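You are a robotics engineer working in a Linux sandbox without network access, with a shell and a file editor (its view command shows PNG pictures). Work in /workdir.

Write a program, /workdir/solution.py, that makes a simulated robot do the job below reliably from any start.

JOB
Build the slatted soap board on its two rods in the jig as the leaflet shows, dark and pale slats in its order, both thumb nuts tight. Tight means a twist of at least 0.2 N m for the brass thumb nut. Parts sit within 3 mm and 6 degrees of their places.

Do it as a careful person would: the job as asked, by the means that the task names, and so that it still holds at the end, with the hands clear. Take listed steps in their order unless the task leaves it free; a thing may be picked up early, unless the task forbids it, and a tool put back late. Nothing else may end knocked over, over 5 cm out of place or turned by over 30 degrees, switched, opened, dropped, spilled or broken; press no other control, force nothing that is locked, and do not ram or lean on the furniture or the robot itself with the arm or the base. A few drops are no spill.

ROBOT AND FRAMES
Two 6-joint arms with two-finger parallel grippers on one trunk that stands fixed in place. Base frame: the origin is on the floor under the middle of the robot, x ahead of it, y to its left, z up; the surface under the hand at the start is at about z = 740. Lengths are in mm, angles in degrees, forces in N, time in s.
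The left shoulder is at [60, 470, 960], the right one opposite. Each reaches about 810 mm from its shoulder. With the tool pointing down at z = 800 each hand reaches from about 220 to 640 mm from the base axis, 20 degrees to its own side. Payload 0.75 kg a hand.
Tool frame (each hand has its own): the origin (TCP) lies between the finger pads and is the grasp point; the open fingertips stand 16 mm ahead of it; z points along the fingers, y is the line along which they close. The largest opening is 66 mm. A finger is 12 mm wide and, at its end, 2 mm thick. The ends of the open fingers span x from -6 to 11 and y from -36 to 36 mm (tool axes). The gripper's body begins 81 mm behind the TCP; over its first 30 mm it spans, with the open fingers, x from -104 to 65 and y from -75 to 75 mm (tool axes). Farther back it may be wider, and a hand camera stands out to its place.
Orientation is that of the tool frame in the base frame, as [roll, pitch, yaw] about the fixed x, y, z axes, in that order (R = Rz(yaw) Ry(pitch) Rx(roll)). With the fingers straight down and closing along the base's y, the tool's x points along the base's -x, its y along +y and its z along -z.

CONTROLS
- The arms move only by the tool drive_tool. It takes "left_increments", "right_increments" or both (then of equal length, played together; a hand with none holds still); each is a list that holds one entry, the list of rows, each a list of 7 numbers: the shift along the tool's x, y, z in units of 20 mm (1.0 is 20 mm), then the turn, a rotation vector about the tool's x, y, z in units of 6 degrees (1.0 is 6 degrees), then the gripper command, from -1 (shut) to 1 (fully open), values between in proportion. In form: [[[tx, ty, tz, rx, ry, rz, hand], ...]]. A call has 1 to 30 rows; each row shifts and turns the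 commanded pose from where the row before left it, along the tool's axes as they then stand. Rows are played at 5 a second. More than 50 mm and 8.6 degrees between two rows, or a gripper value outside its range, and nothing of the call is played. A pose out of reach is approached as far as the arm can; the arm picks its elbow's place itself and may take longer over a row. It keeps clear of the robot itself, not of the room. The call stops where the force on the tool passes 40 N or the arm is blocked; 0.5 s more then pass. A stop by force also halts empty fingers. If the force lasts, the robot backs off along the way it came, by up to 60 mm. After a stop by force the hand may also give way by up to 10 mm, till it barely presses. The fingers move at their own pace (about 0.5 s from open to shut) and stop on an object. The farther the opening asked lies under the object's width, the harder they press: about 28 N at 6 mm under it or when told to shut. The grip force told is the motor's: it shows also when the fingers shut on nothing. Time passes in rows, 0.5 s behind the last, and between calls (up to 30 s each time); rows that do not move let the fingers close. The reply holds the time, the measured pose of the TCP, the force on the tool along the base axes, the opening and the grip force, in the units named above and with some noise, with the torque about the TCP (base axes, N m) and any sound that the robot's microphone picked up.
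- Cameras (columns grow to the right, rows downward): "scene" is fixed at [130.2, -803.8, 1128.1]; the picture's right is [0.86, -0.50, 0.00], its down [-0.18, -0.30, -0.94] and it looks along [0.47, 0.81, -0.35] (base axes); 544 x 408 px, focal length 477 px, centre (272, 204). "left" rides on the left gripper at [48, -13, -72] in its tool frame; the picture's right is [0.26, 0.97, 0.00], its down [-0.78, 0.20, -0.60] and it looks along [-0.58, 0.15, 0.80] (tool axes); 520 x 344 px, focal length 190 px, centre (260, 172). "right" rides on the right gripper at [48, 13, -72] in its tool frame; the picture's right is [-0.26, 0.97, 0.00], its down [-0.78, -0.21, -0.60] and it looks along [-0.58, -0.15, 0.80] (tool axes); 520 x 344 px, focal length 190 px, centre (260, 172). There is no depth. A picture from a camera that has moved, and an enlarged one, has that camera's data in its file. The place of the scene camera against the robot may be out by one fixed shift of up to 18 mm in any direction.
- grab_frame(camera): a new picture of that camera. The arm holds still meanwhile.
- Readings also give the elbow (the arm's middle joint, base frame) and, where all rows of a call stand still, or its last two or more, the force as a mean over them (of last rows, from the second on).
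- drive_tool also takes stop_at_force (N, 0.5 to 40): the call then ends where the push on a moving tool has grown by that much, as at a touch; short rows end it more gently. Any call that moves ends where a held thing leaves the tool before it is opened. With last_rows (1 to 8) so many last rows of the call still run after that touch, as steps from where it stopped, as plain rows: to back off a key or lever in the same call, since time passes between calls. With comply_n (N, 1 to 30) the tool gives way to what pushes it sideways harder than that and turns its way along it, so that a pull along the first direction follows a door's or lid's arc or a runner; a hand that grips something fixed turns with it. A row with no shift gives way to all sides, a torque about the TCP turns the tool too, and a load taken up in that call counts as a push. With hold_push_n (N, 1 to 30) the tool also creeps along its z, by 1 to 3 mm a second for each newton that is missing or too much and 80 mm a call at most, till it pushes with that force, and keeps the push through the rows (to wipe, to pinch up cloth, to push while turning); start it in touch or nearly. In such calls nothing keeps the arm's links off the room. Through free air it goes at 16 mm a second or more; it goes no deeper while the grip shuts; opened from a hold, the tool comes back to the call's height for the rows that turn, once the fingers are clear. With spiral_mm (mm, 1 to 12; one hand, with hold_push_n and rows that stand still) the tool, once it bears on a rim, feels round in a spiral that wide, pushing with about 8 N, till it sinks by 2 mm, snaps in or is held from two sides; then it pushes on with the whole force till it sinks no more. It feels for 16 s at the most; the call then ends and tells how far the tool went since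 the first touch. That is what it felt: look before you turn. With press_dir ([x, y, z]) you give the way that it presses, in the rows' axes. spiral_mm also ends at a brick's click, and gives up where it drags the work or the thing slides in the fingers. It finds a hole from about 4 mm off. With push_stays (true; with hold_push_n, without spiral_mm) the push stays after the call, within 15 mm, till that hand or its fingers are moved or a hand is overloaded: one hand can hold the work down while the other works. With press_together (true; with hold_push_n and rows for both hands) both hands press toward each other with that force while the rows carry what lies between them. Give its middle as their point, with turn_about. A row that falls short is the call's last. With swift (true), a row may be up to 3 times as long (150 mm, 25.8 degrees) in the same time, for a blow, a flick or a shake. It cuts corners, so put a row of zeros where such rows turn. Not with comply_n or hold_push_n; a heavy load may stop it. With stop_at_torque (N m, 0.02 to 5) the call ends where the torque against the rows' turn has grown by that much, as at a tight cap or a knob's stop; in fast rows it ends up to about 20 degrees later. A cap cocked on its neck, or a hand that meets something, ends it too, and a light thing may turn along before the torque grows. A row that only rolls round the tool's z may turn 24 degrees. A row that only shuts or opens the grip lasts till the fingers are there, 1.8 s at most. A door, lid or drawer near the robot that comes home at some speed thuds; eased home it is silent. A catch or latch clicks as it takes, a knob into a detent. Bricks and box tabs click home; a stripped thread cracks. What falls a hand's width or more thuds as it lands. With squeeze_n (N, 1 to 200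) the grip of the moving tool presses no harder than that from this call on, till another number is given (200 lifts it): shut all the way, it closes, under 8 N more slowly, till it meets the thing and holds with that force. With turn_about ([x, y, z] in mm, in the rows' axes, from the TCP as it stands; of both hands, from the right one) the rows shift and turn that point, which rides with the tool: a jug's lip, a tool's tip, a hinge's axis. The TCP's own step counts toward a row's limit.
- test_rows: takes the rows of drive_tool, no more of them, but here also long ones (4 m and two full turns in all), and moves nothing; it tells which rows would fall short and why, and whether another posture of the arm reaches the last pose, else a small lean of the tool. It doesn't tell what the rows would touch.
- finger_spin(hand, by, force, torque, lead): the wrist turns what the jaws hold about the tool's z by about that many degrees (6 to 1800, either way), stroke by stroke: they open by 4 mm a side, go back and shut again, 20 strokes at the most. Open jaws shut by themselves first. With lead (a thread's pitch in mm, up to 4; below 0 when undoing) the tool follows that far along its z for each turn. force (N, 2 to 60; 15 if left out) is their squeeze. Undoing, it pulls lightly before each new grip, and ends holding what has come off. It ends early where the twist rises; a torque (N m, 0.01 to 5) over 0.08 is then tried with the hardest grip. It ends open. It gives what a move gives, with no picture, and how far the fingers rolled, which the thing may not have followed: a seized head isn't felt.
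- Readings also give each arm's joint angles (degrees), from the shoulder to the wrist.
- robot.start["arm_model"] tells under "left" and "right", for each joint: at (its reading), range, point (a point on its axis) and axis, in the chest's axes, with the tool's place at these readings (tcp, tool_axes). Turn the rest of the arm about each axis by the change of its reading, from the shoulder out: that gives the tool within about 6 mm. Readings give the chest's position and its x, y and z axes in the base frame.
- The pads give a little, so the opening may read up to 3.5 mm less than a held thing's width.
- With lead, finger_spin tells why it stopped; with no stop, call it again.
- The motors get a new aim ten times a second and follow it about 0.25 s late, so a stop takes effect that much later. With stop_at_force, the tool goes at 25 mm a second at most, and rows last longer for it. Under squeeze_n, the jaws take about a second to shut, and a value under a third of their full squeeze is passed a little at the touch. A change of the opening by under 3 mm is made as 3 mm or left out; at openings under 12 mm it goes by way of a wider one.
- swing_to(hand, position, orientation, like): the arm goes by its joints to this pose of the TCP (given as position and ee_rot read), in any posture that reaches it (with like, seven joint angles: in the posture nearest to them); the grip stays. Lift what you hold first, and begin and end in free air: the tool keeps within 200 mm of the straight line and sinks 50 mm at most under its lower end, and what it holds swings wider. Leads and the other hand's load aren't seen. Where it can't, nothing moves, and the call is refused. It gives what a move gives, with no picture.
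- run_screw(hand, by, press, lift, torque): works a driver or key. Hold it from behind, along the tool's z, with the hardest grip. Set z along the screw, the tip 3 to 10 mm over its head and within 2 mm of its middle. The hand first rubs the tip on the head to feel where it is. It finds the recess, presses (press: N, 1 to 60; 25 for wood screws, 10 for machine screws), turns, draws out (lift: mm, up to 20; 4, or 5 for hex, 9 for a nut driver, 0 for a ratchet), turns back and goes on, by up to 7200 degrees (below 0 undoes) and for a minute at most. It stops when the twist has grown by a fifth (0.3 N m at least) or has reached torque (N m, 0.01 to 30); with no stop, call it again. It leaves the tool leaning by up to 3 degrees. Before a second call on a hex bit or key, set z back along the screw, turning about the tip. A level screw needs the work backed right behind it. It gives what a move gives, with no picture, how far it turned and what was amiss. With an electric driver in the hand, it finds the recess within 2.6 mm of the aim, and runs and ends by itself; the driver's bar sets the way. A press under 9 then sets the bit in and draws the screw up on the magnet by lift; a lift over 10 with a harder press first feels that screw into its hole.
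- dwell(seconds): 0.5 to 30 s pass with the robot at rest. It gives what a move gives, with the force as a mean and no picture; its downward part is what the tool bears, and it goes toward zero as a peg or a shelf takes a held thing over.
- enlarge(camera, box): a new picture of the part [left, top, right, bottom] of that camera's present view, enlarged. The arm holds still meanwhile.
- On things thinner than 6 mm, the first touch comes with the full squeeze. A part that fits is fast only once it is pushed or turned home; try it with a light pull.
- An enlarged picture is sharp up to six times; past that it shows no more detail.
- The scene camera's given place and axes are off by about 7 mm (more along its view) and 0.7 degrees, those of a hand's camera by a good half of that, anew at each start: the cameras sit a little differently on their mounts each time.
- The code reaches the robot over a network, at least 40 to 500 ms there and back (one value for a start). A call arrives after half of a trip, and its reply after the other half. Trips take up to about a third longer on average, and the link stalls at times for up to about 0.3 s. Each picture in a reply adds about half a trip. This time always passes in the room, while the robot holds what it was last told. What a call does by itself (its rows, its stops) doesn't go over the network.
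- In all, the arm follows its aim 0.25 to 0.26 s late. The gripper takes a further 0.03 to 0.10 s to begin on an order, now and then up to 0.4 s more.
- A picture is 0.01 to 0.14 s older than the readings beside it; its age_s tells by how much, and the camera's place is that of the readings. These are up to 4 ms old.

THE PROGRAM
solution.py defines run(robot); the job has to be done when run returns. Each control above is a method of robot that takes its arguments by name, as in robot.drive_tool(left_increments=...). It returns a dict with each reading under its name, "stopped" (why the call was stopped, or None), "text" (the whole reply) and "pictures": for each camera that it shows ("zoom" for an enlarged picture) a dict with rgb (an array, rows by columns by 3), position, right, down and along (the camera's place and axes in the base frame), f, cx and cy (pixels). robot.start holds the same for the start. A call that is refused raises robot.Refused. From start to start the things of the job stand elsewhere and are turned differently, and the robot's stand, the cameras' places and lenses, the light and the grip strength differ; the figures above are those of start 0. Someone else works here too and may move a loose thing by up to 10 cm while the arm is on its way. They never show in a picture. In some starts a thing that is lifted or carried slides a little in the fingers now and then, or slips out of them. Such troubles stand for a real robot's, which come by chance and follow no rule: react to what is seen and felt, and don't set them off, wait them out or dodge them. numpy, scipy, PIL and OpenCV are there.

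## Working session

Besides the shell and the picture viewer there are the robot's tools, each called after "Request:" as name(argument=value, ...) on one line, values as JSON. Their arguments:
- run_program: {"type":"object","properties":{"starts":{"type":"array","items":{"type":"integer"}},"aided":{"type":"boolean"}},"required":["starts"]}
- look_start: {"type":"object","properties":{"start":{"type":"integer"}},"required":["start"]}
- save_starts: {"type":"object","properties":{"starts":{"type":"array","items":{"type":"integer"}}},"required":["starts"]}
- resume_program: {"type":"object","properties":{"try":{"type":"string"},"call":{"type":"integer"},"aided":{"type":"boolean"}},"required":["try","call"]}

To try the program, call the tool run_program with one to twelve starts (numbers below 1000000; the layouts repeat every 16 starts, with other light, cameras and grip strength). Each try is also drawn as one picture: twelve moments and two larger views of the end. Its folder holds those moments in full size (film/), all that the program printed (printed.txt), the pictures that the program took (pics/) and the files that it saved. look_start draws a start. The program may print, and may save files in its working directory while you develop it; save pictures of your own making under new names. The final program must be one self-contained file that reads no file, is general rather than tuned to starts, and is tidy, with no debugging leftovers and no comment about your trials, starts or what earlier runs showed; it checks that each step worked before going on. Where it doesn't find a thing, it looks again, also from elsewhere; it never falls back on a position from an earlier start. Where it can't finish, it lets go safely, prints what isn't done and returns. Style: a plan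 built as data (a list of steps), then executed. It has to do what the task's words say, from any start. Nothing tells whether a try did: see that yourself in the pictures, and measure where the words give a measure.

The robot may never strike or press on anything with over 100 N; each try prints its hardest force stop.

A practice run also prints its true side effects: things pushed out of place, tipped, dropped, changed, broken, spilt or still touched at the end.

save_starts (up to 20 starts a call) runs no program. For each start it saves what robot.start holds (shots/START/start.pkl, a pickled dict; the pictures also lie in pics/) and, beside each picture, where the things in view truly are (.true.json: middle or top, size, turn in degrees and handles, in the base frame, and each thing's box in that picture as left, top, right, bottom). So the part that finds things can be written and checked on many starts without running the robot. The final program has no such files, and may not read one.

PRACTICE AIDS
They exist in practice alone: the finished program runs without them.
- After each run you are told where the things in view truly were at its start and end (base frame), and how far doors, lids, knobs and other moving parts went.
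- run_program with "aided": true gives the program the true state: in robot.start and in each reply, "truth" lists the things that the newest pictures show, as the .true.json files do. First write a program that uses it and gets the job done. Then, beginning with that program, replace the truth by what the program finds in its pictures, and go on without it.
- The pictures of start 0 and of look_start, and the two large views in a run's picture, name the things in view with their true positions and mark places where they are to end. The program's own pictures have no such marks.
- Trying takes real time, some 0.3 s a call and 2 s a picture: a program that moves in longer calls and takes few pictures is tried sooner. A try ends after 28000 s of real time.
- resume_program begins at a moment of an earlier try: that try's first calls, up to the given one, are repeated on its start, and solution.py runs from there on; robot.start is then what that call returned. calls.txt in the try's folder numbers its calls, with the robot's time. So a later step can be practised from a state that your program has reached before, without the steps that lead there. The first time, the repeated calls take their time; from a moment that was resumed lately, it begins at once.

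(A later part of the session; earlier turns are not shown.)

```bash
cd /workdir; cat src/70_plans.py
```

```text
# ---------------------------------------------------------------------------------------------
# Planning how a part is taken and where it goes

HOVER, ENTRY = 30.0, 7.0        # heights over a lying part and over the tip of a rod
FINGER_GAP = {"spacer": 1.3, "nut": 3.5, "slat": 2.0, "handle": 21.0}   # over the part's underside


def symmetries(kind, step=15, flips=True):
    """Turns that leave a part looking the same."""
    turns = spin(2, np.arange(0, 360, step if kind in ROUND else 180))
    if kind == "spacer" and flips:
        turns = np.concatenate([turns, spin(0, 180) @ turns])
    return pose(rotation=turns)


def grasp_styles(kind):
    """Poses of the tool in a part's frame, and how much each of them is disliked."""
    if kind in ROUND:
        tilt, rise = combinations(range(-78, 79, 4), (0, 2.5))
        along = 4.4 * np.sin(np.radians(tilt))
        cost = np.minimum(((tilt - 38) / 14) ** 2, 1.5 + np.abs(np.abs(tilt) - 38) / 15) + rise
    elif kind == "slat":
        tilt, along = combinations(range(-56, 57, 4), (-116, -108, -100, -50, 0))
        rise, cost = 0.0, ((tilt - 36) / 25) ** 2 + np.abs(along + 108) / 25
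    else:
        tilt, along = combinations(range(-56, 57, 4), (-18, 0, 18))
        rise, cost = 0.0, ((tilt - 32) / 25) ** 2 + np.abs(along - np.sign(tilt) * 6) / 40
    height = UNDERSIDE[kind] + FINGER_GAP[kind] + rise + 4.75 * np.abs(np.sin(np.radians(tilt)))
    return pose(np.column_stack([along, 0 * along, height]), leaning(0, tilt)) @ pose(-PINCH), cost


def drawn_back(tool, distance=HOVER):
    """Tool poses raised as steeply as they can be without going along the line of the grip."""
    across = tool[..., :3, 1]
    return shifted(tool, distance * unit(Z - across[..., 2:] * across))


def stroke_courses(seat, strokes):
    """Rows of a nut's poses along one stroke, clockwise from above; long strokes cost less."""
    heading, stroke = combinations(range(0, 360, 10), strokes)
    turns = spin(2, heading[:, None] + stroke[:, None] * np.linspace(0.5, -0.5, 7))
    return seat @ pose(rotation=turns), 240 / stroke - 240 / max(strokes)


def threading_courses(kind, seat):
    """Rows of a part's poses from over the rods to where it is let go; low ones cost less."""
    entry = ROD_TOP + ENTRY - seat[2, 3] - UNDERSIDE[kind]
    if kind == "nut":
        return stroke_courses(shifted(seat, (entry - ENTRY) * Z), (45, 30))
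    turned = seat @ symmetries(kind, 10, flips=False)
    drops = [drop for drop in (2, 15, 30, 45, 60) if drop < max(entry - 30, 3)]
    return (np.concatenate([pose(np.linspace(entry, drop, 3)[:, None] * Z) @ turned[:, None]
                            for drop in drops]), np.repeat(drops, len(turned)) / 20)


def resting_courses(kind, spot):
    """Rows of poses that put a part down on the mat; a round one may lean, for it falls flat."""
    if kind in ROUND:
        heading, lean = combinations(range(0, 360, 15), range(-40, 41, 10))
        radius, half = ROUND[kind]
        rise = radius * np.abs(np.sin(np.radians(lean))) + half * (np.cos(np.radians(lean)) - 1)
        low = shifted(spot @ pose(rotation=spin(2, heading) @ spin(1, lean)), (rise[:, None] + 2) * Z)
    else:
        lean, low = np.zeros(2), shifted(spot @ symmetries(kind), 2 * Z)
    return np.stack([shifted(low, HOVER * Z), low], 1), (lean / 25) ** 2


@dataclass
class Move:
    """How an arm takes a part, and the poses through which it leads the part at the end."""
    arm: Arm
    part: Part
    taken: np.ndarray               # the part's frame, turned by one of its symmetries
    style: np.ndarray               # the tool in that frame
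    opening: float
    approach: np.ndarray            # the arm's posture over the part
    course: np.ndarray
    arrival: np.ndarray             # the arm's posture at the start of the course
    cost: float

    @property
    def handy(self):
        """Whether the hand's camera looks down on a round part, as it does on the others."""
        return self.part.kind not in ROUND or 0.33 < self.style[0, 2] < 0.83


def rough_effort(arm, tools):
    """Effort of rows of tool poses with the better of the wrist's two bends, uncalibrated."""
    tools = arm.calibration.jig() @ tools
    return np.minimum(*(effort(backward(arm.hand, tools, way * np.ones(6), True)) for way in (1, -1)))


def hand_gaps(hand, tools, opening, boxes):
    """Least distance from the boxes of the bare hand in each pose."""
    spheres = hand_spheres(hand, opening)
    return distances(carry(tools, spheres[:, :3]), spheres[:, 3], boxes)


def grasps(cell, arm, part):
    """Feasible grasps of a part: its turned frames, the styles' numbers, costs and openings."""
    styles, style_costs = grasp_styles(part.kind)
    frames = part.frame @ symmetries(part.kind)
    tools = frames[:, None] @ styles
    tools = np.stack([tools, drawn_back(tools), drawn_back(tools, 90)], 2)
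    costs = rough_effort(arm, tools[:, :, [1, 0, 2]]) + style_costs + 2 * np.abs(tools[:, :, 0, 2, 1])
    k, j = np.nonzero(np.isfinite(costs))
    boxes, found = cell.obstacles(arm, [part], alone=True), []
    for air, above in ((14, 12), (8, 4)):
        clear = np.arange(len(k))
        for stage, gap in enumerate((0.5, above, above)):
            clear = clear[hand_gaps(arm.hand, tools[k[clear], j[clear], stage], part.width + air, boxes) > gap]
        found += [(frames[k[n]], j[n], costs[k[n], j[n]] + (14 - air) / 6, part.width + air) for n in clear]
        k, j = np.delete(k, clear), np.delete(j, clear)
    return found


def plan_move(cell, arm, part, courses, course_costs, options=None):
    """The best way for an arm to take a part and lead it along one of the courses, or None."""
    options = grasps(cell, arm, part) if options is None else options
    styles, boxes = grasp_styles(part.kind)[0], cell.obstacles(arm, [part], alone=True)
    leaving = {j: rough_effort(arm, courses @ styles[j]) + course_costs for j in {j for _, j, *_ in options}}
    ends, best = {}, None
    for frame, j, cost, opening in sorted(options, key=lambda option: option[2] + leaving[option[1]].min()):
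        if not cost + leaving[j].min() < (best.cost - 0.3 if best else np.inf):
            break
        if j not in ends:
            ends[j] = cell.choose(arm, courses @ styles[j], course_costs, part.width + 8, boxes, 1.5)
        if ends[j] and (best is None or cost + leaving[j][ends[j][0]] < best.cost):
            tool = frame @ styles[j]
            start = cell.choose(arm, np.array([[drawn_back(tool), tool]]), [0.0], opening, boxes, 0.0)
            if start:
                best = Move(arm, part, frame, styles[j], opening, start[1], courses[ends[j][0]], ends[j][1],
                            cost + leaving[j][ends[j][0]])
    return best


def plan_threading(cell, part, seat):
    """The better of the two arms' ways to take a part straight to its seat, or None."""
    courses = threading_courses(part.kind, seat)
    moves = [plan_move(cell, arm, part, *courses) for arm in cell.arms.values()]
    return min(filter(None, moves), key=lambda move: move.cost, default=None)


def plan_strokes(cell, nut, seat):
    """The arm, the grasp and the longest stroke for turning a nut that is on its rod."""
    courses, costs = stroke_courses(seat, (130, 110, 95, 80, 70, 60, 50, 40, 30))
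    styles, style_costs = grasp_styles("nut")
    usable = (style_costs < 2.2) & (styles[:, 0, 2] > 0)
    styles, costs = styles[usable], (costs[:, None] + style_costs[usable] / 2).ravel()
    tools = (courses[:, None] @ styles[:, None]).reshape(-1, 7, 4, 4)
    tools = np.concatenate([drawn_back(tools[:, :1]), tools], 1)
    moves, opening = [], nut.width + 13
    for arm in cell.arms.values():
        best = cell.choose(arm, tools, costs, opening, cell.obstacles(arm, [nut], alone=True), 1.0)
        if best:
            course, style = courses[best[0] // len(styles)], styles[best[0] % len(styles)]
            moves.append(Move(arm, nut, course[0], style, opening, best[1], course, best[1], costs[best[0]]))
    if not moves:
        raise Trouble("no arm can turn the nut")
    return min(moves, key=lambda move: move.cost)


def free_spots(cell, part):
    """The part as it would lie at free places of the mat, the nearest to the robot's middle first."""
    headings = (0,) if part.kind in ROUND else range(0, 180, 30)
    x, y, heading = combinations(range(-160, 100, 25), range(-320, 390, 25), headings)
    frames = pose(np.column_stack([x, y, 0 * x + MAT_Z - UNDERSIDE[part.kind]]), spin(2, heading))
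    spheres = part_spheres(part)
    points = carry(frames, spheres[:, :3])
    boxes = cell.jig_boxes() + [box for other in cell.loose if other is not part for box in other.boxes()]
    free = ((distances(points, spheres[:, 3], boxes) > 24)
            & np.all((points[..., :2] > MAT_LOW + 20) & (points[..., :2] < MAT_HIGH - 20), (1, 2)))
    middle = carry(inverse(cell.calibration.jig()), [380.0, 0.0, MAT_Z])
    spots = []
    for frame in sorted(frames[free], key=lambda frame: np.linalg.norm((frame[:3, 3] - middle) * [2, 1, 0])):
        if all(np.linalg.norm(frame - spot.frame, axis=0) @ [80, 0, 0, 1] > 55 for spot in spots):
            spots.append(Part(part.kind, frame, part.shade))
    return spots


def plan_shift(cell, part, seat, stack=None):
    """A way to lay a part down where it is handy for its seat, or None.

    stack is what will be on the rods by the time that it is needed.
    """
    later = copy(cell)
    later.stack, later.loose = stack or cell.stack, [other for other in cell.loose if other is not part]
    options = {arm: grasps(cell, arm, part) for arm in cell.arms.values()}
    for spot in free_spots(cell, part)[:8]:
        courses = resting_courses(part.kind, spot.frame)
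        moves = [plan_move(cell, arm, part, *courses, options[arm]) for arm in options]
        onward = any(moves) and plan_threading(later, spot, seat)
        if onward and onward.handy:
            return min(filter(None, moves), key=lambda move: move.cost)
    return None


def plan_laying(cell, arm):
    """A way to lay down what an arm holds, or None."""
    boxes = cell.obstacles(arm, alone=True)
    for spot in free_spots(cell, arm.load):
        courses, costs = resting_courses(spot.kind, spot.frame)
        best = cell.choose(arm, courses @ inverse(arm.grip), costs, spot.width + 8, boxes, 0.0)
        if best:
            return Move(arm, arm.load, arm.load.frame, inverse(arm.grip), arm.opening, arm.q,
                        courses[best[0]], best[1], 0.0)
    return None
```

```bash
cd /workdir; cat src/50_arm.py src/60_cell.py
```

```text
# ---------------------------------------------------------------------------------------------
# Moving an arm

OPEN = 66.0
PINCH = np.array([3.7, 0.0, 16.0])      # between the middles of the fingertips, tool frame


def row_between(a, b, opening):
    """The row of drive_tool that leads from one tool pose to another."""
    step = inverse(a) @ b
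    return [*map(float, np.r_[step[:3, 3] / 20, turn_of(step[:3, :3]) / 6]),
            float(np.clip(opening / 33 - 1, -1, 1))]


class Arm:
    """One arm.  Its joints stick within a band about their command, which every move allows for."""

    SAG = np.array([0.0, 0.135, 0.18, 0.6, 0.0, 0.0])       # degrees for each N m
    FRICTION = np.array([0.15, 0.3, 0.28, 0.17, 0.1, 0.12]) # half of the band
    LOADED = np.array([0.0, 0.07, 0.0, 0.0, 0.0, 0.0])      # and its growth for each N m
    SCATTER = np.array([0.05, 0.1, 0.12, 0.25, 0.2, 0.25])  # of where a joint comes to rest

    def __init__(self, cell, hand):
        self.cell, self.hand, self.calibration = cell, hand, cell.calibration
        self.q, self.opening, self.asked_opening = np.zeros(6), OPEN, OPEN
        self.command = None         # the commanded joint angles, where known
        self.load, self.grip = None, None       # the held part and its pose in the tool's frame
        self.band = np.column_stack([np.zeros(6), self.FRICTION])
        self.band_cover = np.tile(np.diag([0.2, 0.15]) ** 2, (6, 1, 1))

    def read(self, reply):
        self.q, self.opening = read_joints(self.hand, reply), reply[self.hand + "_opening"]
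        self.carry_load()

    def carry_load(self):
        if self.load:
            self.load.frame = self.tool() @ self.grip

    def tool(self, q=None):
        return self.calibration.tool(self.hand, self.q if q is None else q)

    def joints(self, tool, like=None):
        """Postures for tool poses, with the wrist bent like in a given one, else the handier way."""
        return self.calibration.joints(self.hand, tool, self.q if like is None else like, like is not None)

    def aim(self, q, way=0.0):
        """The command that brings the joints to q when they move in the given senses."""
        torque = gravity_torque(self.hand, q)
        return (q - self.SAG * torque - self.band[:, 0]
                + (self.band[:, 1] + self.LOADED * np.abs(torque)) * way)

    def learn_band(self, goal, way):
        """Corrects the band of each joint that has just moved by how far it missed its goal."""
        self.band_cover += np.diag([0.04, 0.025]) ** 2
        for j in np.flatnonzero(way):
            slope, cover = np.array([1.0, -way[j]]), self.band_cover[j]
            gain = cover @ slope / (slope @ cover @ slope + self.SCATTER[j] ** 2)
            self.band[j] += gain * np.clip(self.q[j] - goal[j], -1.0, 1.0)
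            self.band_cover[j] = cover - np.outer(gain, slope @ cover)

    def take_command(self):
        """Sets the command anew, to where the arm stands."""
        command = self.aim(self.q)
        tool = forward(self.hand, command)
        angles = Rotation.from_matrix(tool[:3, :3]).as_euler("xyz", degrees=True)
        self.cell.call("swing_to", hand=self.hand, position=tool[:3, 3].tolist(),
                       orientation=angles.tolist(),
                       like=np.insert(command * JOINT_SIGN[self.hand], 2, 0.0).tolist())
        self.command = command

    def play(self, commands, openings, **options):
        """Plays joint commands, one a row; returns why the robot stopped, if it did."""
        rows, limit = [], np.array([2.4, 1.4])
        for command, self.asked_opening in zip(commands, openings):
            for parts in range(1, 200):
                tools = forward(self.hand, np.linspace(self.command, command, parts + 1))
                new = [row_between(a, b, self.asked_opening) for a, b in zip(tools, tools[1:])]
                if np.all(np.linalg.norm(np.reshape(np.array(new)[:, :6], (-1, 2, 3)), axis=2) < limit):
                    break
            rows, self.command = rows + new, command
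        for first in range(0, len(rows), 30):
            reply = self.cell.call("drive_tool", **options,
                                   **{self.hand + "_increments": [rows[first:first + 30]]})
            if reply["stopped"]:
                self.command = None
                return reply["stopped"]
        return None

    def lengths(self, path):
        """The way along a path to each of its postures, with turns counted as mm too."""
        tools = forward(self.hand, path)
        turns = np.linalg.norm(turn_of(np.swapaxes(tools[:-1, :3, :3], 1, 2) @ tools[1:, :3, :3]), axis=1)
        steps = np.max([np.linalg.norm(np.diff(tools[:, :3, 3], axis=0), axis=1), 5.5 * turns,
                        3.0 * np.abs(np.diff(path, axis=0)).max(1)], axis=0)
        return np.r_[0, np.cumsum(steps + 1e-6)]

    def paced(self, path, pace):
        """Postures along a path, one a row, at up to pace mm a row and slower at both ends."""
        along = self.lengths(path)
        count = int(np.ceil(along[-1] / pace + (0.9 if along[-1] > pace / 2 else 0)))
        speed = np.minimum(np.minimum(np.arange(count), np.arange(count)[::-1]) + 1.0, 2.0)
        stations = np.cumsum(speed) / speed.sum() * along[-1]
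        return np.column_stack([np.interp(stations, along, joint) for joint in path.T])

    def steer(self, postures):
        """Commands that lead through postures, and the senses in which the joints last move."""
        if self.command is None:
            self.take_command()
        turning, way, commands = self.q, np.zeros(6), []
        for q in postures:
            way = np.where(np.abs(q - turning) > 0.04, np.sign(q - turning), way)
            turning = np.where((np.abs(q - turning) > 0.04) | (way * (q - turning) > 0), q, turning)
            commands.append(self.aim(q, way))
        return commands, way

    def follow(self, path, pace=40.0, opening=None, free=True, **options):
        """Moves through postures and comes to rest; free tells that nothing is in the way.

        A new opening is taken halfway.
        """
        commands, way = self.steer(self.paced(np.vstack([self.q, path]), pace))
        half = len(commands) // 2
        commands += [commands[-1], commands[-1], self.aim(path[-1])]
        openings = [self.asked_opening] * half + [opening or self.asked_opening] * (len(commands) - half)
        stopped = self.play(commands, openings, **options)
        if free and not stopped:
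            self.learn_band(path[-1], way)
        return stopped

    def line(self, goal, start=None):
        """Postures on the straight way to a tool pose, from a posture or from the present one."""
        near = self.q if start is None else start
        start = self.tool(near)
        step = np.r_[goal[:3, 3] - start[:3, 3], turn_of(goal[:3, :3] @ start[:3, :3].T)]
        count = int(np.linalg.norm(step[:3]) / 6 + np.linalg.norm(step[3:]) / 3) + 1
        tools = np.array([nudged(start, step * (k + 1) / count) for k in range(count)])
        path = self.joints(tools, near)
        if joint_rooms(path).min() < -7 or np.abs(np.diff([near, *path], axis=0)).max() > 25:
            raise Trouble(f"the {self.hand} arm does not reach that far")
        return path

    def climbs(self, q):
        """Ways to leave a posture: as it is and, where the arm can, straight up a bit or over the rods."""
        tool = self.tool(q)
        paths = [self.joints(pose(np.linspace(0, rise, 10)[:, None] * Z) @ tool, q)
                 for rise in (60, ROD_TOP + 45 - tool[2, 3]) if rise >= 60]
        return [q[None]] + [path for path in paths if np.isfinite(effort(path))]

    def go(self, path, pace=20.0, **options):
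        """Follows a path on which the arm should not be stopped."""
        stopped = self.follow(path, pace, **options)
        if stopped:
            raise Trouble(f"the {self.hand} arm was stopped: {stopped}")

    def put(self, frame, pace=20.0, **options):
        """Takes the load straight to a pose."""
        self.go(self.line(frame @ inverse(self.grip)), pace, **options)

    def settle(self, goal, point, tolerance, tries=3, **options):
        """Goes to a tool pose, and again until a point in the tool's frame is near enough."""
        for _ in range(tries):
            self.go(self.line(goal), **options)
            miss = carry(self.tool(), point) - carry(goal, point)
            if np.hypot(miss[0], miss[1]) < tolerance and abs(miss[2]) < 1.5 * tolerance + 0.5:
                break

    def set_jaws(self, opening):
        """Opens or shuts the fingers with the arm at rest."""
        self.play(self.steer([self.q])[0], [opening])


# ---------------------------------------------------------------------------------------------
# Keeping clear


def beads(a, b, radius, step):
    """Spheres in a row, each as a centre and a radius."""
    count = int(np.linalg.norm(np.subtract(b, a)) / step) + 2
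    return np.column_stack([np.linspace(a, b, count), np.full(count, radius)])


def hand_spheres(hand, opening):
    """Spheres that stand for the gripper, in the tool's frame, with a little air about its body."""
    camera = [57.0, 15.0 if hand == "right" else -15.0, -85.0]
    rows = [beads([x, -63, -89], [x, 63, -89], 17, 14) for x in (-9, 9)]
    rows += [beads([-22, 0, -98], [22, 0, -98], 15, 14), beads([-8, 0, -120], [-8, 0, -200], 34, 20),
             beads([25, 0, -92], camera, 7, 8), [[*camera, 14.0]]]
    rows += [beads([-70, y, -128], [-99, y, -112], 19, 14) for y in (-8, 8)]
    for side in (-1, 1):
        for k in range(len(FINGER) - 1):
            upper, lower = finger_corners(opening, side, [k, k + 1]).reshape(2, 4, 3)
            rows += [beads(a, b, 1.5 * k, 5 + 4 * k) for a, b in zip(upper, lower)]
            rows += [beads(upper[2:].mean(0), lower[2:].mean(0), 1.5 * k, 5 + 4 * k)]
    return np.vstack(rows)


def part_spheres(part):
    """Spheres that stand for a held part, in its own frame."""
    if part.kind == "slat":
        return np.vstack([beads([-122, y, 0], [122, y, 0], 9, 9) for y in (-3.5, 3.5)])
    if part.kind == "handle":
        return np.vstack([beads([a[0], y, a[1] - 1], [b[0], y, b[1] - 1], 2, 6) for y in (-7, 7)
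                          for a, b in zip(HANDLE_LINE, HANDLE_LINE[1:])])
    radius, half = ROUND[part.kind]
    return np.column_stack([edge_ring(0 * Z, radius - half, ANY, ANY, 8)[:, :3], np.full(8, half)])


def upright_box(low, high):
    return pose((np.array(low, float) + high) / 2), (np.array(high, float) - low) / 2


def distances(points, radii, boxes, far=30.0):
    """For each set of spheres, the least distance to any of the boxes, if it is not far."""
    least = np.full(len(points), far)
    if not len(points):
        return least
    low, high = (points - radii[:, None]).min(0) - far, (points + radii[:, None]).max(0) + far
    for frame, half in boxes:
        extent = np.abs(frame[:3, :3]) @ half
        near = np.all((frame[:3, 3] + extent > low) & (frame[:3, 3] - extent < high), 1)
        if near.any():
            x, y, z = np.moveaxis(np.abs((points[:, near] - frame[:3, 3]) @ frame[:3, :3]) - half, -1, 0)
            gap = (np.sqrt(sum(np.maximum(beyond, 0) ** 2 for beyond in (x, y, z)))
                   + np.minimum(np.maximum(np.maximum(x, y), z), 0))
            least = np.minimum(least, (gap - radii[near]).min(1))
    return least


def effort(q):
    """How awkward rows of postures are: near a joint's limit, a straight wrist or a stretched elbow.

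    It is infinite for a row that the arm cannot follow.
    """
    rooms, steps = joint_rooms(q), np.abs(np.diff(q, axis=-2, prepend=q[..., :1, :])).max(-1)
    tight = np.maximum(1 - rooms / [15, 10, 22, 25, 18, 20], 0) ** 2 @ [1, 1, 3, 1, 2, 1]
    return np.where((rooms.min((-1, -2)) > 0) & (steps.max(-1) < 60),
                    tight.max(-1) + steps.sum(-1) / 200, np.inf)


def arch(start, goal, lift):
    """Postures from one to another, with the shoulder raised by some degrees on the way."""
    share = np.linspace(0, 1, int(np.abs(goal - start).max() / 2.5) + 8)[:, None]
    if not lift:
        return start + (goal - start) * share
    path = start + (goal - start) * np.clip((share - 0.14) / 0.72, 0, 1)
    top = max(min(start[1], goal[1]) - lift + 8, JOINT_LOW[1])
    raised = np.clip(path[:, 1] - lift, JOINT_LOW[1], top)
    path[:, 1] += np.clip(np.minimum(share, 1 - share)[:, 0] / 0.28, 0, 1) * (raised - path[:, 1])
    return path


def detours(start, goal, count=120):
    """Paths from one posture to another by way of two chance ones near them."""
    chance = np.random.default_rng(2)
    for _ in range(count):
        aside = chance.normal([0, -8, 0, 0, 0, 0], [7, 5, 8, 10, 10, 10], (2, 6))
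        first, second = np.clip([start, goal] + aside, JOINT_LOW, JOINT_HIGH)
        yield np.vstack([arch(start, first, 0), arch(first, second, chance.choice([0, 12, 25])),
                         arch(second, goal, 0)])


# ---------------------------------------------------------------------------------------------
# The workplace

SURVEY = {"right": [(-40, -260), (-205, -250), (-190, -30), (5, -20)],
          "left": [(-30, 300), (-200, 310), (-90, 440)]}
SURVEY_HEIGHT, SURVEY_ASIDE = 942.0, [(0, 0), (-20, 30), (-5, -35)]
PARKING = {"right": (-60.0, -400.0, 980.0), "left": (-60.0, 380.0, 980.0)}


class Cell:
    """The robot and all that is known of its workplace."""

    def __init__(self, robot):
        self.robot, self.calibration = robot, Calibration(robot.start)
        self.arms = {hand: Arm(self, hand) for hand in SHOULDER}
        self.loose, self.stack, self.surveys = [], [], 0
        self.setbacks = []          # places at which a part could not be taken
        for hand in ("right", "left"):
            self.arms[hand].read(robot.start)
            self.interpret(hand, robot.start["pictures"][hand])

    def call(self, name, **arguments):
        try:
            reply = getattr(self.robot, name)(**arguments)
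        except self.robot.Refused as refusal:
            raise Trouble(f"{name} was refused: {refusal}") from refusal
        if "left_position" in reply:
            self.reply = reply
            for arm in self.arms.values():
                arm.read(reply)
        return reply

    # --- What is where

    def failures(self, part):
        return sum(np.linalg.norm(place - part.centre) < 15 for place in self.setbacks)

    def rod_boxes(self):
        return [upright_box([-ROD_RADIUS, y - ROD_RADIUS, MAT_Z], [ROD_RADIUS, y + ROD_RADIUS, ROD_TOP])
                for y in ROD_Y.values()]

    def jig_boxes(self):
        return [upright_box([-RAIL[0], -RAIL[1], MAT_Z], [*RAIL, JIG_TOP]),
                upright_box([-STOP[0], -STOP[2], MAT_Z], [STOP[0], STOP[2], JIG_TOP]),
                upright_box([-SLAT[1], -SLAT[0], MAT_Z], [SLAT[1], SLAT[0], MAT_Z + 2 * SLAT[2]])]

    def stack_boxes(self, skip=()):
        return [box for part in self.stack if part not in skip for box in part.boxes()]

    def room_boxes(self):
        """The table, the mat, the leaflet and the robot's own stand."""
        stand, half = upright_box([-300, -700, 0], [STAND_FRONT, 700, STAND_TOP])
        return [upright_box([TABLE_FRONT, -900, 680], [700, 900, TABLE_Z]),
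                upright_box([*MAT_LOW, 700], [*MAT_HIGH, MAT_Z]),
                (pose([LEAFLET_FRONT, 0, TABLE_Z], spin(1, 12)) @ pose([60, 10, 160]),
                 np.array([60.0, 250.0, 160.0])),
                (inverse(self.calibration.jig()) @ stand, half)]

    def arm_boxes(self, arm):
        """Boxes about an arm's hand, forearm and load."""
        tool, opening = arm.tool(), arm.opening / 2 + 22
        points = carry(inverse(self.calibration.jig()), linkage(arm.hand, arm.q)[0])
        along = unit(points[3] - points[2])
        across = unit(np.cross(along, Z))
        boxes = [(pose(points[2:4].mean(0), np.column_stack([along, across, np.cross(along, across)])),
                  np.array([FOREARM / 2 + 30, 38, 38]))]
        for low, high in (([-28, -opening, -78], [29, opening, 16]), ([-25, -77, -104], [70, 77, -72]),
                          ([-116, -30, -200], [35, 30, -95])):
            frame, half = upright_box(low, high)
            boxes.append((tool @ frame, half))
        return boxes + (arm.load.boxes() if arm.load else [])

    def obstacles(self, arm, skip=(), alone=False):
        """All that an arm can hit; alone leaves out the other arm, which can make way."""
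        loose = [(frame, half + [1.5, 1.5, 0]) for part in self.loose if part not in skip
                 for frame, half in part.boxes()]
        other = [(frame, half + 12) for frame, half in self.arm_boxes(self.arms[OTHER[arm.hand]])]
        return (self.room_boxes() + self.jig_boxes() + self.rod_boxes() + self.stack_boxes(skip)
                + loose + ([] if alone else other))

    def clearance(self, arm, q, opening, boxes, load=False):
        """Least distance of the arm in each posture, with or without its load, from the boxes."""
        tools, spheres = arm.tool(q), hand_spheres(arm.hand, opening)
        if load and arm.load:
            held = part_spheres(arm.load)
            spheres = np.vstack([spheres, np.column_stack([carry(arm.grip, held[:, :3]), held[:, 3]])])
        joints = carry(inverse(self.calibration.jig()), linkage(arm.hand, q)[0])
        forearm = np.linspace(joints[:, 2], joints[:, 3], 8, axis=1)
        return distances(np.hstack([carry(tools, spheres[:, :3]), forearm]),
                         np.r_[spheres[:, 3], np.full(8, 38.0)], boxes)

    # --- Looking

    def landmarks(self, eye):
        slats = [MAT_Z] + [part.centre[2] - SLAT[2] for part in self.stack if part.kind == "slat"]
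        low = np.array([-SLAT[1], -SLAT[0], MAT_Z])
        base = box_outline(low, -low * [1, 1, 0] + (MAT_Z + 2 * SLAT[2]) * Z, eye, WOOD, NOT_WOOD,
                           (0, 1), 3, 4, False)
        return [(mat_edges(eye), np.inf), (jig_edges(eye), 16.0)] + [(base, 20.0)] * (len(slats) == 1)

    def cover_up(self, picture):
        """Mask of what may stand before the landmarks."""
        arm = self.arms[picture.hand]
        boxes = self.arm_boxes(self.arms[OTHER[arm.hand]]) + self.rod_boxes()
        mask = boxes_outline(picture, boxes, 2)
        for part in self.loose + self.stack + [arm.load] * bool(arm.load):
            mask |= part.outline(picture, 3)
        return mask

    def interpret(self, hand, data):
        arm, picture = self.arms[hand], Picture(data, hand, self.calibration.gains[hand])
        self.calibration.absorb(picture, arm.q, arm.opening, self.landmarks, self.cover_up)
        arm.q = picture.q
        arm.carry_load()
        picture.hidden |= boxes_outline(picture, self.arm_boxes(self.arms[OTHER[hand]])[:4])
        return picture

    def view(self, hand):
        """A stand-in for the picture that a hand's camera would take now."""
        picture = Picture(self.robot.start["pictures"][hand])
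        picture.camera = self.arms[hand].tool() @ self.calibration.mount(hand)
        return picture

    def look(self, hand, at=None, zoom=3.0):
        """A picture from a hand's camera, enlarged about a point if one is given."""
        if at is None:
            return self.interpret(hand, self.call("grab_frame", camera=hand)["pictures"][hand])
        whole = self.view(hand)
        size = np.round(whole.size / zoom)
        corner = np.clip(np.round(whole.project(at) - size / 2), 0, whole.size - size)
        box = [int(value) for value in (*corner, *(corner + size))]
        return self.interpret(hand, self.call("enlarge", camera=hand, box=box)["pictures"]["zoom"])

    def gaze(self, hand, points, whole=True, tip=None):
        """Pictures of a hand's camera: the whole view and enlarged ones of those points that it shows.

        If the last of them shows the tip of the given rod, that sharpens the calibration.
        """
        pictures, view = [self.look(hand)] if whole else [], self.view(hand)
        for point in points:
            if view.local(point)[2] > 30 and view.shows(view.project(point), 12):
                zoom = np.clip(np.linalg.norm(view.local(point)) / 38, 3.0, 6.0)
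                pictures.append(self.look(hand, point, zoom))
        if tip is not None and len(pictures) > whole:
            seen = find_tip(pictures[-1], tip)
            if seen is not None and np.linalg.norm(seen - tip) < 2.5:
                self.calibration.pin(pictures[-1], seen, tip)
                self.arms[hand].carry_load()
        for picture in pictures:
            picture.camera = pictures[-1].camera
        return pictures

    # --- Getting about

    def choose(self, arm, tools, cost, opening, boxes, air, load=False):
        """The cheapest row of tool poses that the arm can follow with enough air.

        Returns its index and its first posture, or None.
        """
        q = np.concatenate([arm.joints(tools, way * np.ones(6)) for way in (1, -1)])
        cost = np.tile(cost, 2) + effort(q) + np.nan_to_num(np.abs(q[:, 0] - arm.q).max(-1)) / 150
        order = np.argsort(cost)[:min(np.isfinite(cost).sum(), 800)]
        for first in range(0, len(order), 20):
            batch = order[first:first + 20]
            gaps = self.clearance(arm, q[batch].reshape(-1, 6), opening, boxes, load)
            clear = batch[np.all(gaps.reshape(len(batch), -1) > air, axis=1)]
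            if len(clear):
                return clear[0] % len(tools), q[clear[0], 0]
        return None

    def travel(self, arm, goal, opening=None, lead=(), pace=44.0):
        """Takes the arm to a posture, after the lead, over all that stands in the way."""
        start = lead[-1] if len(lead) else arm.q
        boxes, wide = self.obstacles(arm), max(arm.opening, opening or 0)
        paths = [np.vstack([up, arch(up[-1], down[-1], lift), down[::-1]])
                 for up in arm.climbs(start) for down in arm.climbs(goal)
                 for lift in (0, 5, 10, 16, 24, 34, 45)]
        paths.sort(key=lambda path: arm.lengths(path)[-1])
        ends, best = self.clearance(arm, np.array([start, goal]), wide, boxes, True), (-np.inf, None)
        for path in chain(paths, detours(start, goal)):
            along = arm.lengths(path)
            needed = np.minimum(np.minimum(ends[0] - 1 + along / 4, ends[1] - 1 + (along[-1] - along) / 4), 14)
            spare = np.min(self.clearance(arm, path, wide, boxes, True) - needed)
            best = max(best, (spare, path), key=lambda option: option[0])
            if spare >= 0:
                break
        if best[0] < -8:
            raise Trouble(f"no free way for the {arm.hand} arm")
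        arm.go(np.vstack([*lead, best[1]]), pace, opening=opening)

    def hover(self, arm, point, heading, opening=None):
        """Puts the fingertips at about a point, with the camera looking down."""
        options = np.array([(heading + aside, tilt, rise) for aside in range(-75, 76, 15)
                            for tilt in (20, 28, 36, 44) for rise in (0, 30)])
        tools = pose(point + options[:, 2:] * Z, leaning(options[:, 0], options[:, 1])) @ pose(-PINCH)
        cost = ((options[:, 0] - heading) / 40) ** 2 + ((options[:, 1] - 36) / 14) ** 2 + options[:, 2] / 30
        best = self.choose(arm, tools[:, None], cost, OPEN, self.obstacles(arm), 12.0, True)
        if best is None:
            raise Trouble(f"the {arm.hand} arm cannot hover there")
        self.travel(arm, best[1], opening)

    def park(self, hand):
        if self.arms[hand].tool()[1, 3] / PARKING[hand][1] < 0.8:
            self.hover(self.arms[hand], np.array(PARKING[hand]), 0)

    def make_way(self, arm, tools):
        """Parks the other arm if it is near any of the tool poses that this one is to take."""
        other = self.arms[OTHER[arm.hand]]
        side = np.sign(PARKING[other.hand][1])
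        if side * other.tool()[1, 3] < max(side * tool[1, 3] for tool in tools) + 220:
            self.park(other.hand)

    def survey(self):
        """Looks over the mat, each time from slightly other places, and lists the loose parts anew."""
        aside, pictures = SURVEY_ASIDE[self.surveys % len(SURVEY_ASIDE)], []
        self.surveys += 1
        for hand in ("left", "right"):
            self.park(OTHER[hand])
            for place in SURVEY[hand]:
                self.hover(self.arms[hand], np.r_[np.add(place, aside), SURVEY_HEIGHT], 0, OPEN)
                pictures.append(self.look(hand))
        self.loose = find_parts(pictures, self.jig_boxes() + self.rod_boxes() + self.stack_boxes())
```

```bash
cd /workdir; cat src/80_skills.py src/90_job.py
```

```text
# ---------------------------------------------------------------------------------------------
# Taking, threading and letting go

SUNK, CAUGHT = 3.5, 1.2         # how far under the tip a hole is surely on, and a nut's thread takes
TAPS = ((0, 0), (0, 0), (0, 1.3), (0, -1.3), (1.3, 0), (-1.3, 0))
TWIST, BEARING = 0.3, 1.0       # N m at which a nut counts as tight; mm by which the hand bears on it
GRIP_PLAY = {"spacer": (2.0, 0.5, 1.5, 1.0, 5.0, 0.1), "nut": (2.0, 0.5, 1.5, 1.0, 2.0, 0.1),
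             "slat": (3.0, 0.8, 2.0, 0.7, 2.5, 0.8), "handle": (3.0, 0.8, 2.0, 3.0, 3.0, 1.2)}


class Missing(Trouble):
    """A part is not where it was."""


class Reconsider(Trouble):
    """A step has to be planned anew, but nothing has got lost."""


def tip_under(hole):
    return np.array([0.0, np.sign(hole[1]) * HOLE_AT, ROD_TOP])


def grips(arm, part):
    """Whether the fingers stand as wide as a part."""
    return -4.5 < arm.opening - part.width < 2.0


def holds(arm):
    return arm.load is not None and grips(arm, arm.load)


def check_hold(arm):
    if not holds(arm):
        raise Missing(f"the {arm.load.kind} is not between the fingers")


def measure_grip(arm, pictures):
    """Finds how the load lies in the fingers."""
    part = arm.load
    check_hold(arm)
    lever = np.eye(6)
    lever[:3, 3:] = np.radians(np.cross(np.eye(3), -carry(inverse(arm.grip), PINCH))).T
    cover = lever @ np.diag(np.square(GRIP_PLAY[part.kind])) @ lever.T
    frame, share = fit_part(part, pictures, cover, tries=4)
    if share < 0.6:
        frame, share = fit_part(part, pictures, 6 * cover, tries=12)
    if share < 0.45:
        raise Trouble(f"the {part.kind} in the hand cannot be made out")
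    part.frame, arm.grip = frame, inverse(arm.tool()) @ frame


def take(cell, move):
    """Looks closely at a part and grips it."""
    arm, part = move.arm, move.part
    cell.make_way(arm, [move.taken @ move.style, move.course[0] @ move.style])
    cell.travel(arm, move.approach, move.opening)
    marks = [part.centre] if part.kind in ROUND else carry(part.frame, [[-HOLE_AT, 0, 5], [HOLE_AT, 0, 5]])
    cell.setbacks.append(part.centre.copy())
    pictures = cell.gaze(arm.hand, marks)
    if settle_part(part, pictures, 2.5) < 0.5:
        raise Missing(f"the {part.kind} is not where it was")
    frames = part.frame @ symmetries(part.kind, 2)
    taken = frames[np.linalg.norm((frames - move.taken)[:, :3, :3], axis=(1, 2)).argmin()]
    tool = taken @ move.style
    if (angle_between(taken[:3, 2], move.taken[:3, 2]) > 10 or cell.clearance(
            arm, arm.joints(tool[None], arm.q), move.opening, cell.obstacles(arm, [part])).min() < -1.5):
        raise Reconsider(f"the {part.kind} lies otherwise")
    if np.linalg.norm((drawn_back(tool) - arm.tool())[:3, 3]) > 6:
        arm.go(arm.line(drawn_back(tool, 20)))
    arm.settle(tool, PINCH, 1.3, tries=3)
    arm.set_jaws(0.0)
    cell.loose.remove(part)
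    middle = carry(inverse(arm.tool()), carry(taken, carry(move.style, PINCH) * [1, 0, 1]))
    arm.load, arm.grip = part, shifted(inverse(arm.tool()) @ taken, -middle[1] * Y)
    check_hold(arm)
    cell.setbacks.pop()


def lift(arm, height=35.0):
    """Postures that raise the tool straight up, as far as the arm can."""
    path = arm.joints(pose(np.linspace(0, height, 8)[:, None] * Z) @ arm.tool(), arm.q)
    return path[np.cumprod(joint_rooms(path).min(1) > -7) > 0]


def let_go(arm):
    """Opens the fingers and draws them back."""
    arm.set_jaws(min(arm.opening + 11, OPEN))
    arm.load = None
    back = arm.tool()[:3, 2] * -42 + 8 * Z
    arm.go(arm.line(shifted(arm.tool(), back)), 25.0, free=False)


def shift(cell, move):
    """Lays the held part down on the mat."""
    arm, part = move.arm, move.part
    cell.make_way(arm, [move.course[0] @ move.style])
    cell.travel(arm, arm.joints(move.course[0] @ inverse(arm.grip), move.arrival), lead=lift(arm))
    measure_grip(arm, cell.gaze(arm.hand, [carry(arm.tool(), PINCH)]))
    arm.put(move.course[-1], free=False)
    let_go(arm)
    cell.loose.append(part)
    if settle_part(part, cell.gaze(arm.hand, [part.centre]), 4.0) < 0.5:
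        raise Missing(f"the {part.kind} did not stay where it was laid")


def spot_from_above(cell, hand, hole):
    """Brings a hand's camera over the rod that belongs to a hole."""
    tip = tip_under(hole)
    cell.hover(cell.arms[hand], tip * [1, 1.25, 1] + 65 * Z, -90 * np.sign(tip[1]), OPEN)


def line_up(cell, move):
    """Holds the load beside the tips of the rods, where the cameras see both."""
    arm, part, entry = move.arm, move.part, move.course[0]
    camera_side = np.sign(cell.calibration.mount(arm.hand)[1, 3] * move.style[1, 1])
    aside = [-part.width / 2 - 13, 0, 2] if part.kind in ROUND else [-12, -camera_side * (part.width / 2 + 11), 4]
    stage = shifted(entry @ pose(aside), max(0.0, ROD_TOP + ENTRY - carry(entry, part.own_holes())[0, 2]) * Z)
    lead = lift(arm) if part.centre[2] < MAT_Z + 30 else ()
    if part.kind not in ROUND:
        cell.park(OTHER[arm.hand])
    cell.travel(arm, arm.joints(stage @ inverse(arm.grip), move.arrival), lead=lead)
    check_hold(arm)
    holes = part.holes()
    first = int(np.argmin(holes @ arm.tool()[:3, 2]))
    watchers = [(arm.hand, first)]
    if part.kind not in ROUND:
        spot_from_above(cell, OTHER[arm.hand], holes[1 - first])
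        watchers.append((OTHER[arm.hand], 1 - first))
    pictures = []
    for hand, hole in watchers:
        tip = tip_under(holes[hole])
        pictures += cell.gaze(hand, [0.6 * (holes[hole] + HEIGHT[part.kind] * Z) + 0.4 * tip], tip=tip)
    measure_grip(arm, pictures)
    return watchers


def watch(cell, arm, watchers):
    """Measures the grip anew, from close views of the holes."""
    tops = arm.load.holes() + HEIGHT[arm.load.kind] * Z
    measure_grip(arm, [picture for hand, hole in watchers
                       for picture in cell.gaze(hand, [tops[hole]], whole=False)])


def with_holes_at(part, entry, heights):
    """The pose of a part in line with the rods, with its holes so high over their tips."""
    holes = part.own_holes()
    slope = np.degrees(np.arcsin((heights[0] - heights[-1]) / (2 * HOLE_AT)))
    frame = entry @ pose(rotation=spin(1, slope))
    return shifted(frame, carry(entry, holes.mean(0)) * [1, 1, 0] + (ROD_TOP + np.mean(heights)) * Z
                   - carry(frame, holes.mean(0)))


def is_on(part, hole):
    """Whether a hole of the load has gone over the tip of its rod."""
    miss = part.holes()[hole] - tip_under(part.holes()[hole])
    depth, play = (-0.7, 1.8) if part.kind == "nut" else (SUNK, 4.0)
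    return miss[2] < -depth and np.hypot(miss[0], miss[1]) < play


def enter(cell, move, watchers, hole, over, under):
    """Sets one hole of the load over its rod's tip and lowers it, until it goes on."""
    arm, part, entry = move.arm, move.part, move.course[0]
    alone = hole == watchers[0][1]
    for aside in TAPS:
        aside = entry[:3, :2] @ aside * (part.kind != "nut")
        high, low = (shifted(with_holes_at(part, entry, heights), aside) for heights in (over, under))
        arm.settle(high @ inverse(arm.grip), carry(arm.grip, part.own_holes()[hole]), 1.0, free=alone)
        arm.put(low, 8.0, free=False)
        watch(cell, arm, watchers)
        if is_on(part, hole):
            return
        rise = ROD_TOP + over[hole] - part.holes()[hole, 2]
        arm.put(shifted(part.frame, rise * Z) if alone else high, free=False)
    raise Trouble(f"the {part.kind} does not go on the rod")


def rests_at(cell, part, hands):
    """Whether the cameras of the hands, one for each hole, show a part in its place."""
    tops = part.holes() + HEIGHT[part.kind] * Z
    pictures = [picture for hand, hole in hands for picture in cell.gaze(hand, [tops[hole]])]
    frame, share = fit_part(part, pictures, np.diag([1.5, 1.5, 2.0, 2.0, 1.0, 0.5]) ** 2)
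    return share > 0.55 and np.abs(carry(frame, part.own_holes()) - part.holes()).max() < 3.0


def confirm_seat(cell, part, watchers):
    """Looks whether a part that was let go on the rods has its place, if need be from elsewhere."""
    if not rests_at(cell, part, watchers):
        watchers = [("left" if hole[1] > 0 else "right", k) for k, hole in enumerate(part.holes())]
        for hand, hole in watchers:
            spot_from_above(cell, hand, part.holes()[hole])
        if not rests_at(cell, part, watchers):
            raise Missing(f"the {part.kind} has not come to its place")
    cell.stack.append(part)


def thread(cell, move, seat):
    """Puts the held spacer, slat or handle on the rods, leads it down and lets it go."""
    arm, part = move.arm, move.part
    watchers = line_up(cell, move)
    first = watchers[0][1]
    try:
        if part.kind in ROUND:
            enter(cell, move, watchers, first, [4.0], [-8.0])
        else:
            order = 1 - 2 * first
            enter(cell, move, watchers, first, [4.0, 16.0][::order], [-7.0, 5.0][::order])
            enter(cell, move, watchers, 1 - first, [-7.0, 5.0][::order], [-7.5, -7.5])
        arm.put(move.course[-1], 22.0, free=False)
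    except Trouble:
        if holds(arm) and part.holes()[:, 2].max() > ROD_TOP - 2 * SUNK:
            raise
    let_go(arm)
    part.frame = pose(seat[:3, 3], move.course[-1][:3, :3])
    confirm_seat(cell, part, watchers)


def stroke_path(move, grip, centre):
    """Postures that turn a nut at a place clockwise by one stroke."""
    first, last = move.course[[0, -1], :3, :3]
    turns = spin(2, np.linspace(0, -angle_between(first[:, 0], last[:, 0]), 25)) @ first
    return move.arm.joints(pose(centre - BEARING * Z, turns) @ inverse(grip), move.arrival)


def twist(arm, path):
    """Turns the gripped nut along a stroke; returns how far, and whether it resisted."""
    before = arm.tool()
    stopped = arm.play(arm.steer(arm.paced(np.vstack([arm.q, path[1:]]), 44.0))[0], repeat(0.0),
                       stop_at_torque=TWIST)
    if stopped and "torque" not in stopped:
        raise Trouble(f"the {arm.hand} arm was stopped: {stopped}")
    return -turn_of(arm.tool()[:3, :3] @ before[:3, :3].T)[2], bool(stopped)


def regrip(move, path):
    """Opens the fingers, goes back to the start of a stroke and shuts them on the nut."""
    arm = move.arm
    nearest = np.abs(path - arm.q).max(1).argmin()
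    back = arm.steer([arm.q, *arm.paced(np.vstack([arm.q, path[nearest::-1]]), 44.0)])[0]
    stopped = arm.play(back[:1] + back + back[-1:] * 2, [move.opening] * (len(back) + 2) + [0.0])
    if stopped or not grips(arm, move.part):
        raise Reconsider("the nut is not between the fingers")


def start_nut(cell, move):
    """Sets the held nut on its rod and gives it a first turn."""
    arm, nut = move.arm, move.part
    watchers = line_up(cell, move)
    enter(cell, move, watchers, 0, [4.0], [-4.0])
    caught = shifted(move.course[0], -CAUGHT * Z)
    with suppress(Trouble):
        twist(arm, stroke_path(move, arm.grip, caught[:3, 3]))
    let_go(arm)
    nut.frame = caught
    confirm_seat(cell, nut, watchers)


def turn_tight(cell, move, seat):
    """Turns a nut down its thread, stroke by stroke, until it resists in two strokes running."""
    arm, nut = move.arm, move.part
    cell.make_way(arm, move.course @ move.style)
    cell.travel(arm, move.approach, move.opening)
    if not rests_at(cell, nut, [(arm.hand, 0)]):
        raise Reconsider("the nut cannot be made out on its rod")
    turned, resisted = 0.0, 0
    try:
        arm.go(arm.line(pose(nut.centre, move.taken[:3, :3]) @ move.style))
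        while resisted < 2:
            if turned > 2 * 360 * (ROD_TOP - seat[2, 3] - UNDERSIDE["nut"]) / PITCH:
                raise Reconsider("the nut does not get tight")
            path = stroke_path(move, inverse(move.style), nut.centre)
            regrip(move, path)
            angle, stopped = twist(arm, path)
            turned, resisted = turned + max(angle, 10.0), resisted + 1 if stopped else 0
            nut.centre[2] = max(nut.centre[2] - PITCH * angle / 360, seat[2, 3])
    finally:
        let_go(arm)
    nut.frame = seat.copy()
    if not rests_at(cell, nut, [(arm.hand, 0)]):
        raise Reconsider("the nut has not come down to its place")


# ---------------------------------------------------------------------------------------------
# The job

SLAT_ORDER = ("pale", "dark", "dark", "pale", "dark")       # on the dark slat that lies in the jig
ATTEMPTS = 7


def assembly():
    """The parts in their seats, in the leaflet's order."""
    parts, level, across = [], MAT_Z + HEIGHT["slat"], spin(2, 90)
    layers = [layer for shade in SLAT_ORDER for layer in (("spacer", ""), ("slat", shade))]
    for kind, shade in layers + [("handle", ""), ("nut", "")]:
        for y in ROD_Y.values() if kind in ROUND else [0.0]:
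            parts.append(Part(kind, pose([0, y, level - UNDERSIDE[kind]], across), shade))
        level += HEIGHT[kind]
    return parts


def from_jig(part):
    return np.hypot(part.centre[0], max(abs(part.centre[1]) - SLAT[0], 0))


def look_around(cell):
    cell.survey()


def clear_jig(cell):
    """Moves the parts aside that the growing stack would shut in."""
    seats = assembly()
    for part in [part for part in cell.loose if from_jig(part) < 90]:
        last = max(k for k, seat in enumerate(seats) if seat.kind == part.kind)
        later = copy(cell)
        later.stack = seats[:last]
        move = plan_threading(later, part, seats[last].frame)
        if not (move and move.handy):
            move = plan_shift(cell, part, seats[last].frame, later.stack)
            if move and not cell.failures(part):
                take(cell, move)
                shift(cell, move)


def fetch(cell, seat):
    """Takes a part for a seat; one that lies awkwardly is first laid down at a better place."""
    parts = [part for part in cell.loose if (part.kind, part.shade) == (seat.kind, seat.shade)]
    parts.sort(key=lambda part: (cell.failures(part), part.awkward, from_jig(part)))
    for _, alike in groupby(parts, cell.failures):
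        moves = {}
        for part in alike:
            move = moves[part] = plan_threading(cell, part, seat.frame)
            part.awkward = not (move and move.handy)
            if not part.awkward:
                take(cell, move)
                return move
        for part, move in moves.items():
            detour = plan_shift(cell, part, seat.frame)
            if detour:
                take(cell, detour)
                shift(cell, detour)
                move = plan_threading(cell, part, seat.frame)
            if move:
                take(cell, move)
                return move
    raise Missing(f"no {seat.kind} is to be had")


def fit(cell, seat):
    thread(cell, fetch(cell, seat), seat.frame)


def put_on(cell, seat):
    start_nut(cell, fetch(cell, seat))


def tighten(cell, seat):
    nut = min(cell.stack, key=lambda part: (part.kind != "nut", np.linalg.norm(part.centre - seat.centre)))
    turn_tight(cell, plan_strokes(cell, nut, seat.frame), seat.frame)


def retire(cell):
    for hand in cell.arms:
        cell.park(hand)


def empty_hands(cell):
    """Lays down what the hands hold and draws them back from what they have lost."""
    for arm in cell.arms.values():
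        move = holds(arm) and plan_laying(cell, arm)
        if move:
            shift(cell, move)
        elif arm.load:
            let_go(arm)


@dataclass
class Step:
    text: str
    action: object
    arguments: tuple = ()


def steps_for(seat):
    rod = {y: f"the {side} rod" for side, y in ROD_Y.items()}.get(seat.centre[1], "both rods")
    if seat.kind == "nut":
        return [Step(f"put a thumb nut on {rod}", put_on, (seat,)),
                Step(f"turn the thumb nut on {rod} tight", tighten, (seat,))]
    name = f"{seat.shade} {seat.kind}".strip()
    return [Step(f"put a {name} on {rod} at {seat.centre[2]:.0f} mm", fit, (seat,))]


PLAN = [Step("find the parts", look_around),
        Step("move aside what the stack would shut in", clear_jig),
        *chain(*map(steps_for, assembly())),
        Step("draw the hands clear", retire)]


def carry_out(cell, step):
    """Tries a step until it has worked; returns whether it has."""
    lost = False
    for _ in range(ATTEMPTS):
        try:
            if lost:
                empty_hands(cell)
                cell.survey()
            step.action(cell, *step.arguments)
            return True
        except Trouble as trouble:
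            print(f"{step.text}: {trouble}")
            lost = not isinstance(trouble, Reconsider)
    return False


def run(robot):
    cell = Cell(robot)
    for index, step in enumerate(PLAN):
        if not carry_out(cell, step):
            for ending in (empty_hands, retire):
                with suppress(Trouble):
                    ending(cell)
            print("Not done: " + "; ".join(step.text for step in PLAN[index:]))
            return
    print("The soap board is built and both thumb nuts are tight.")
```

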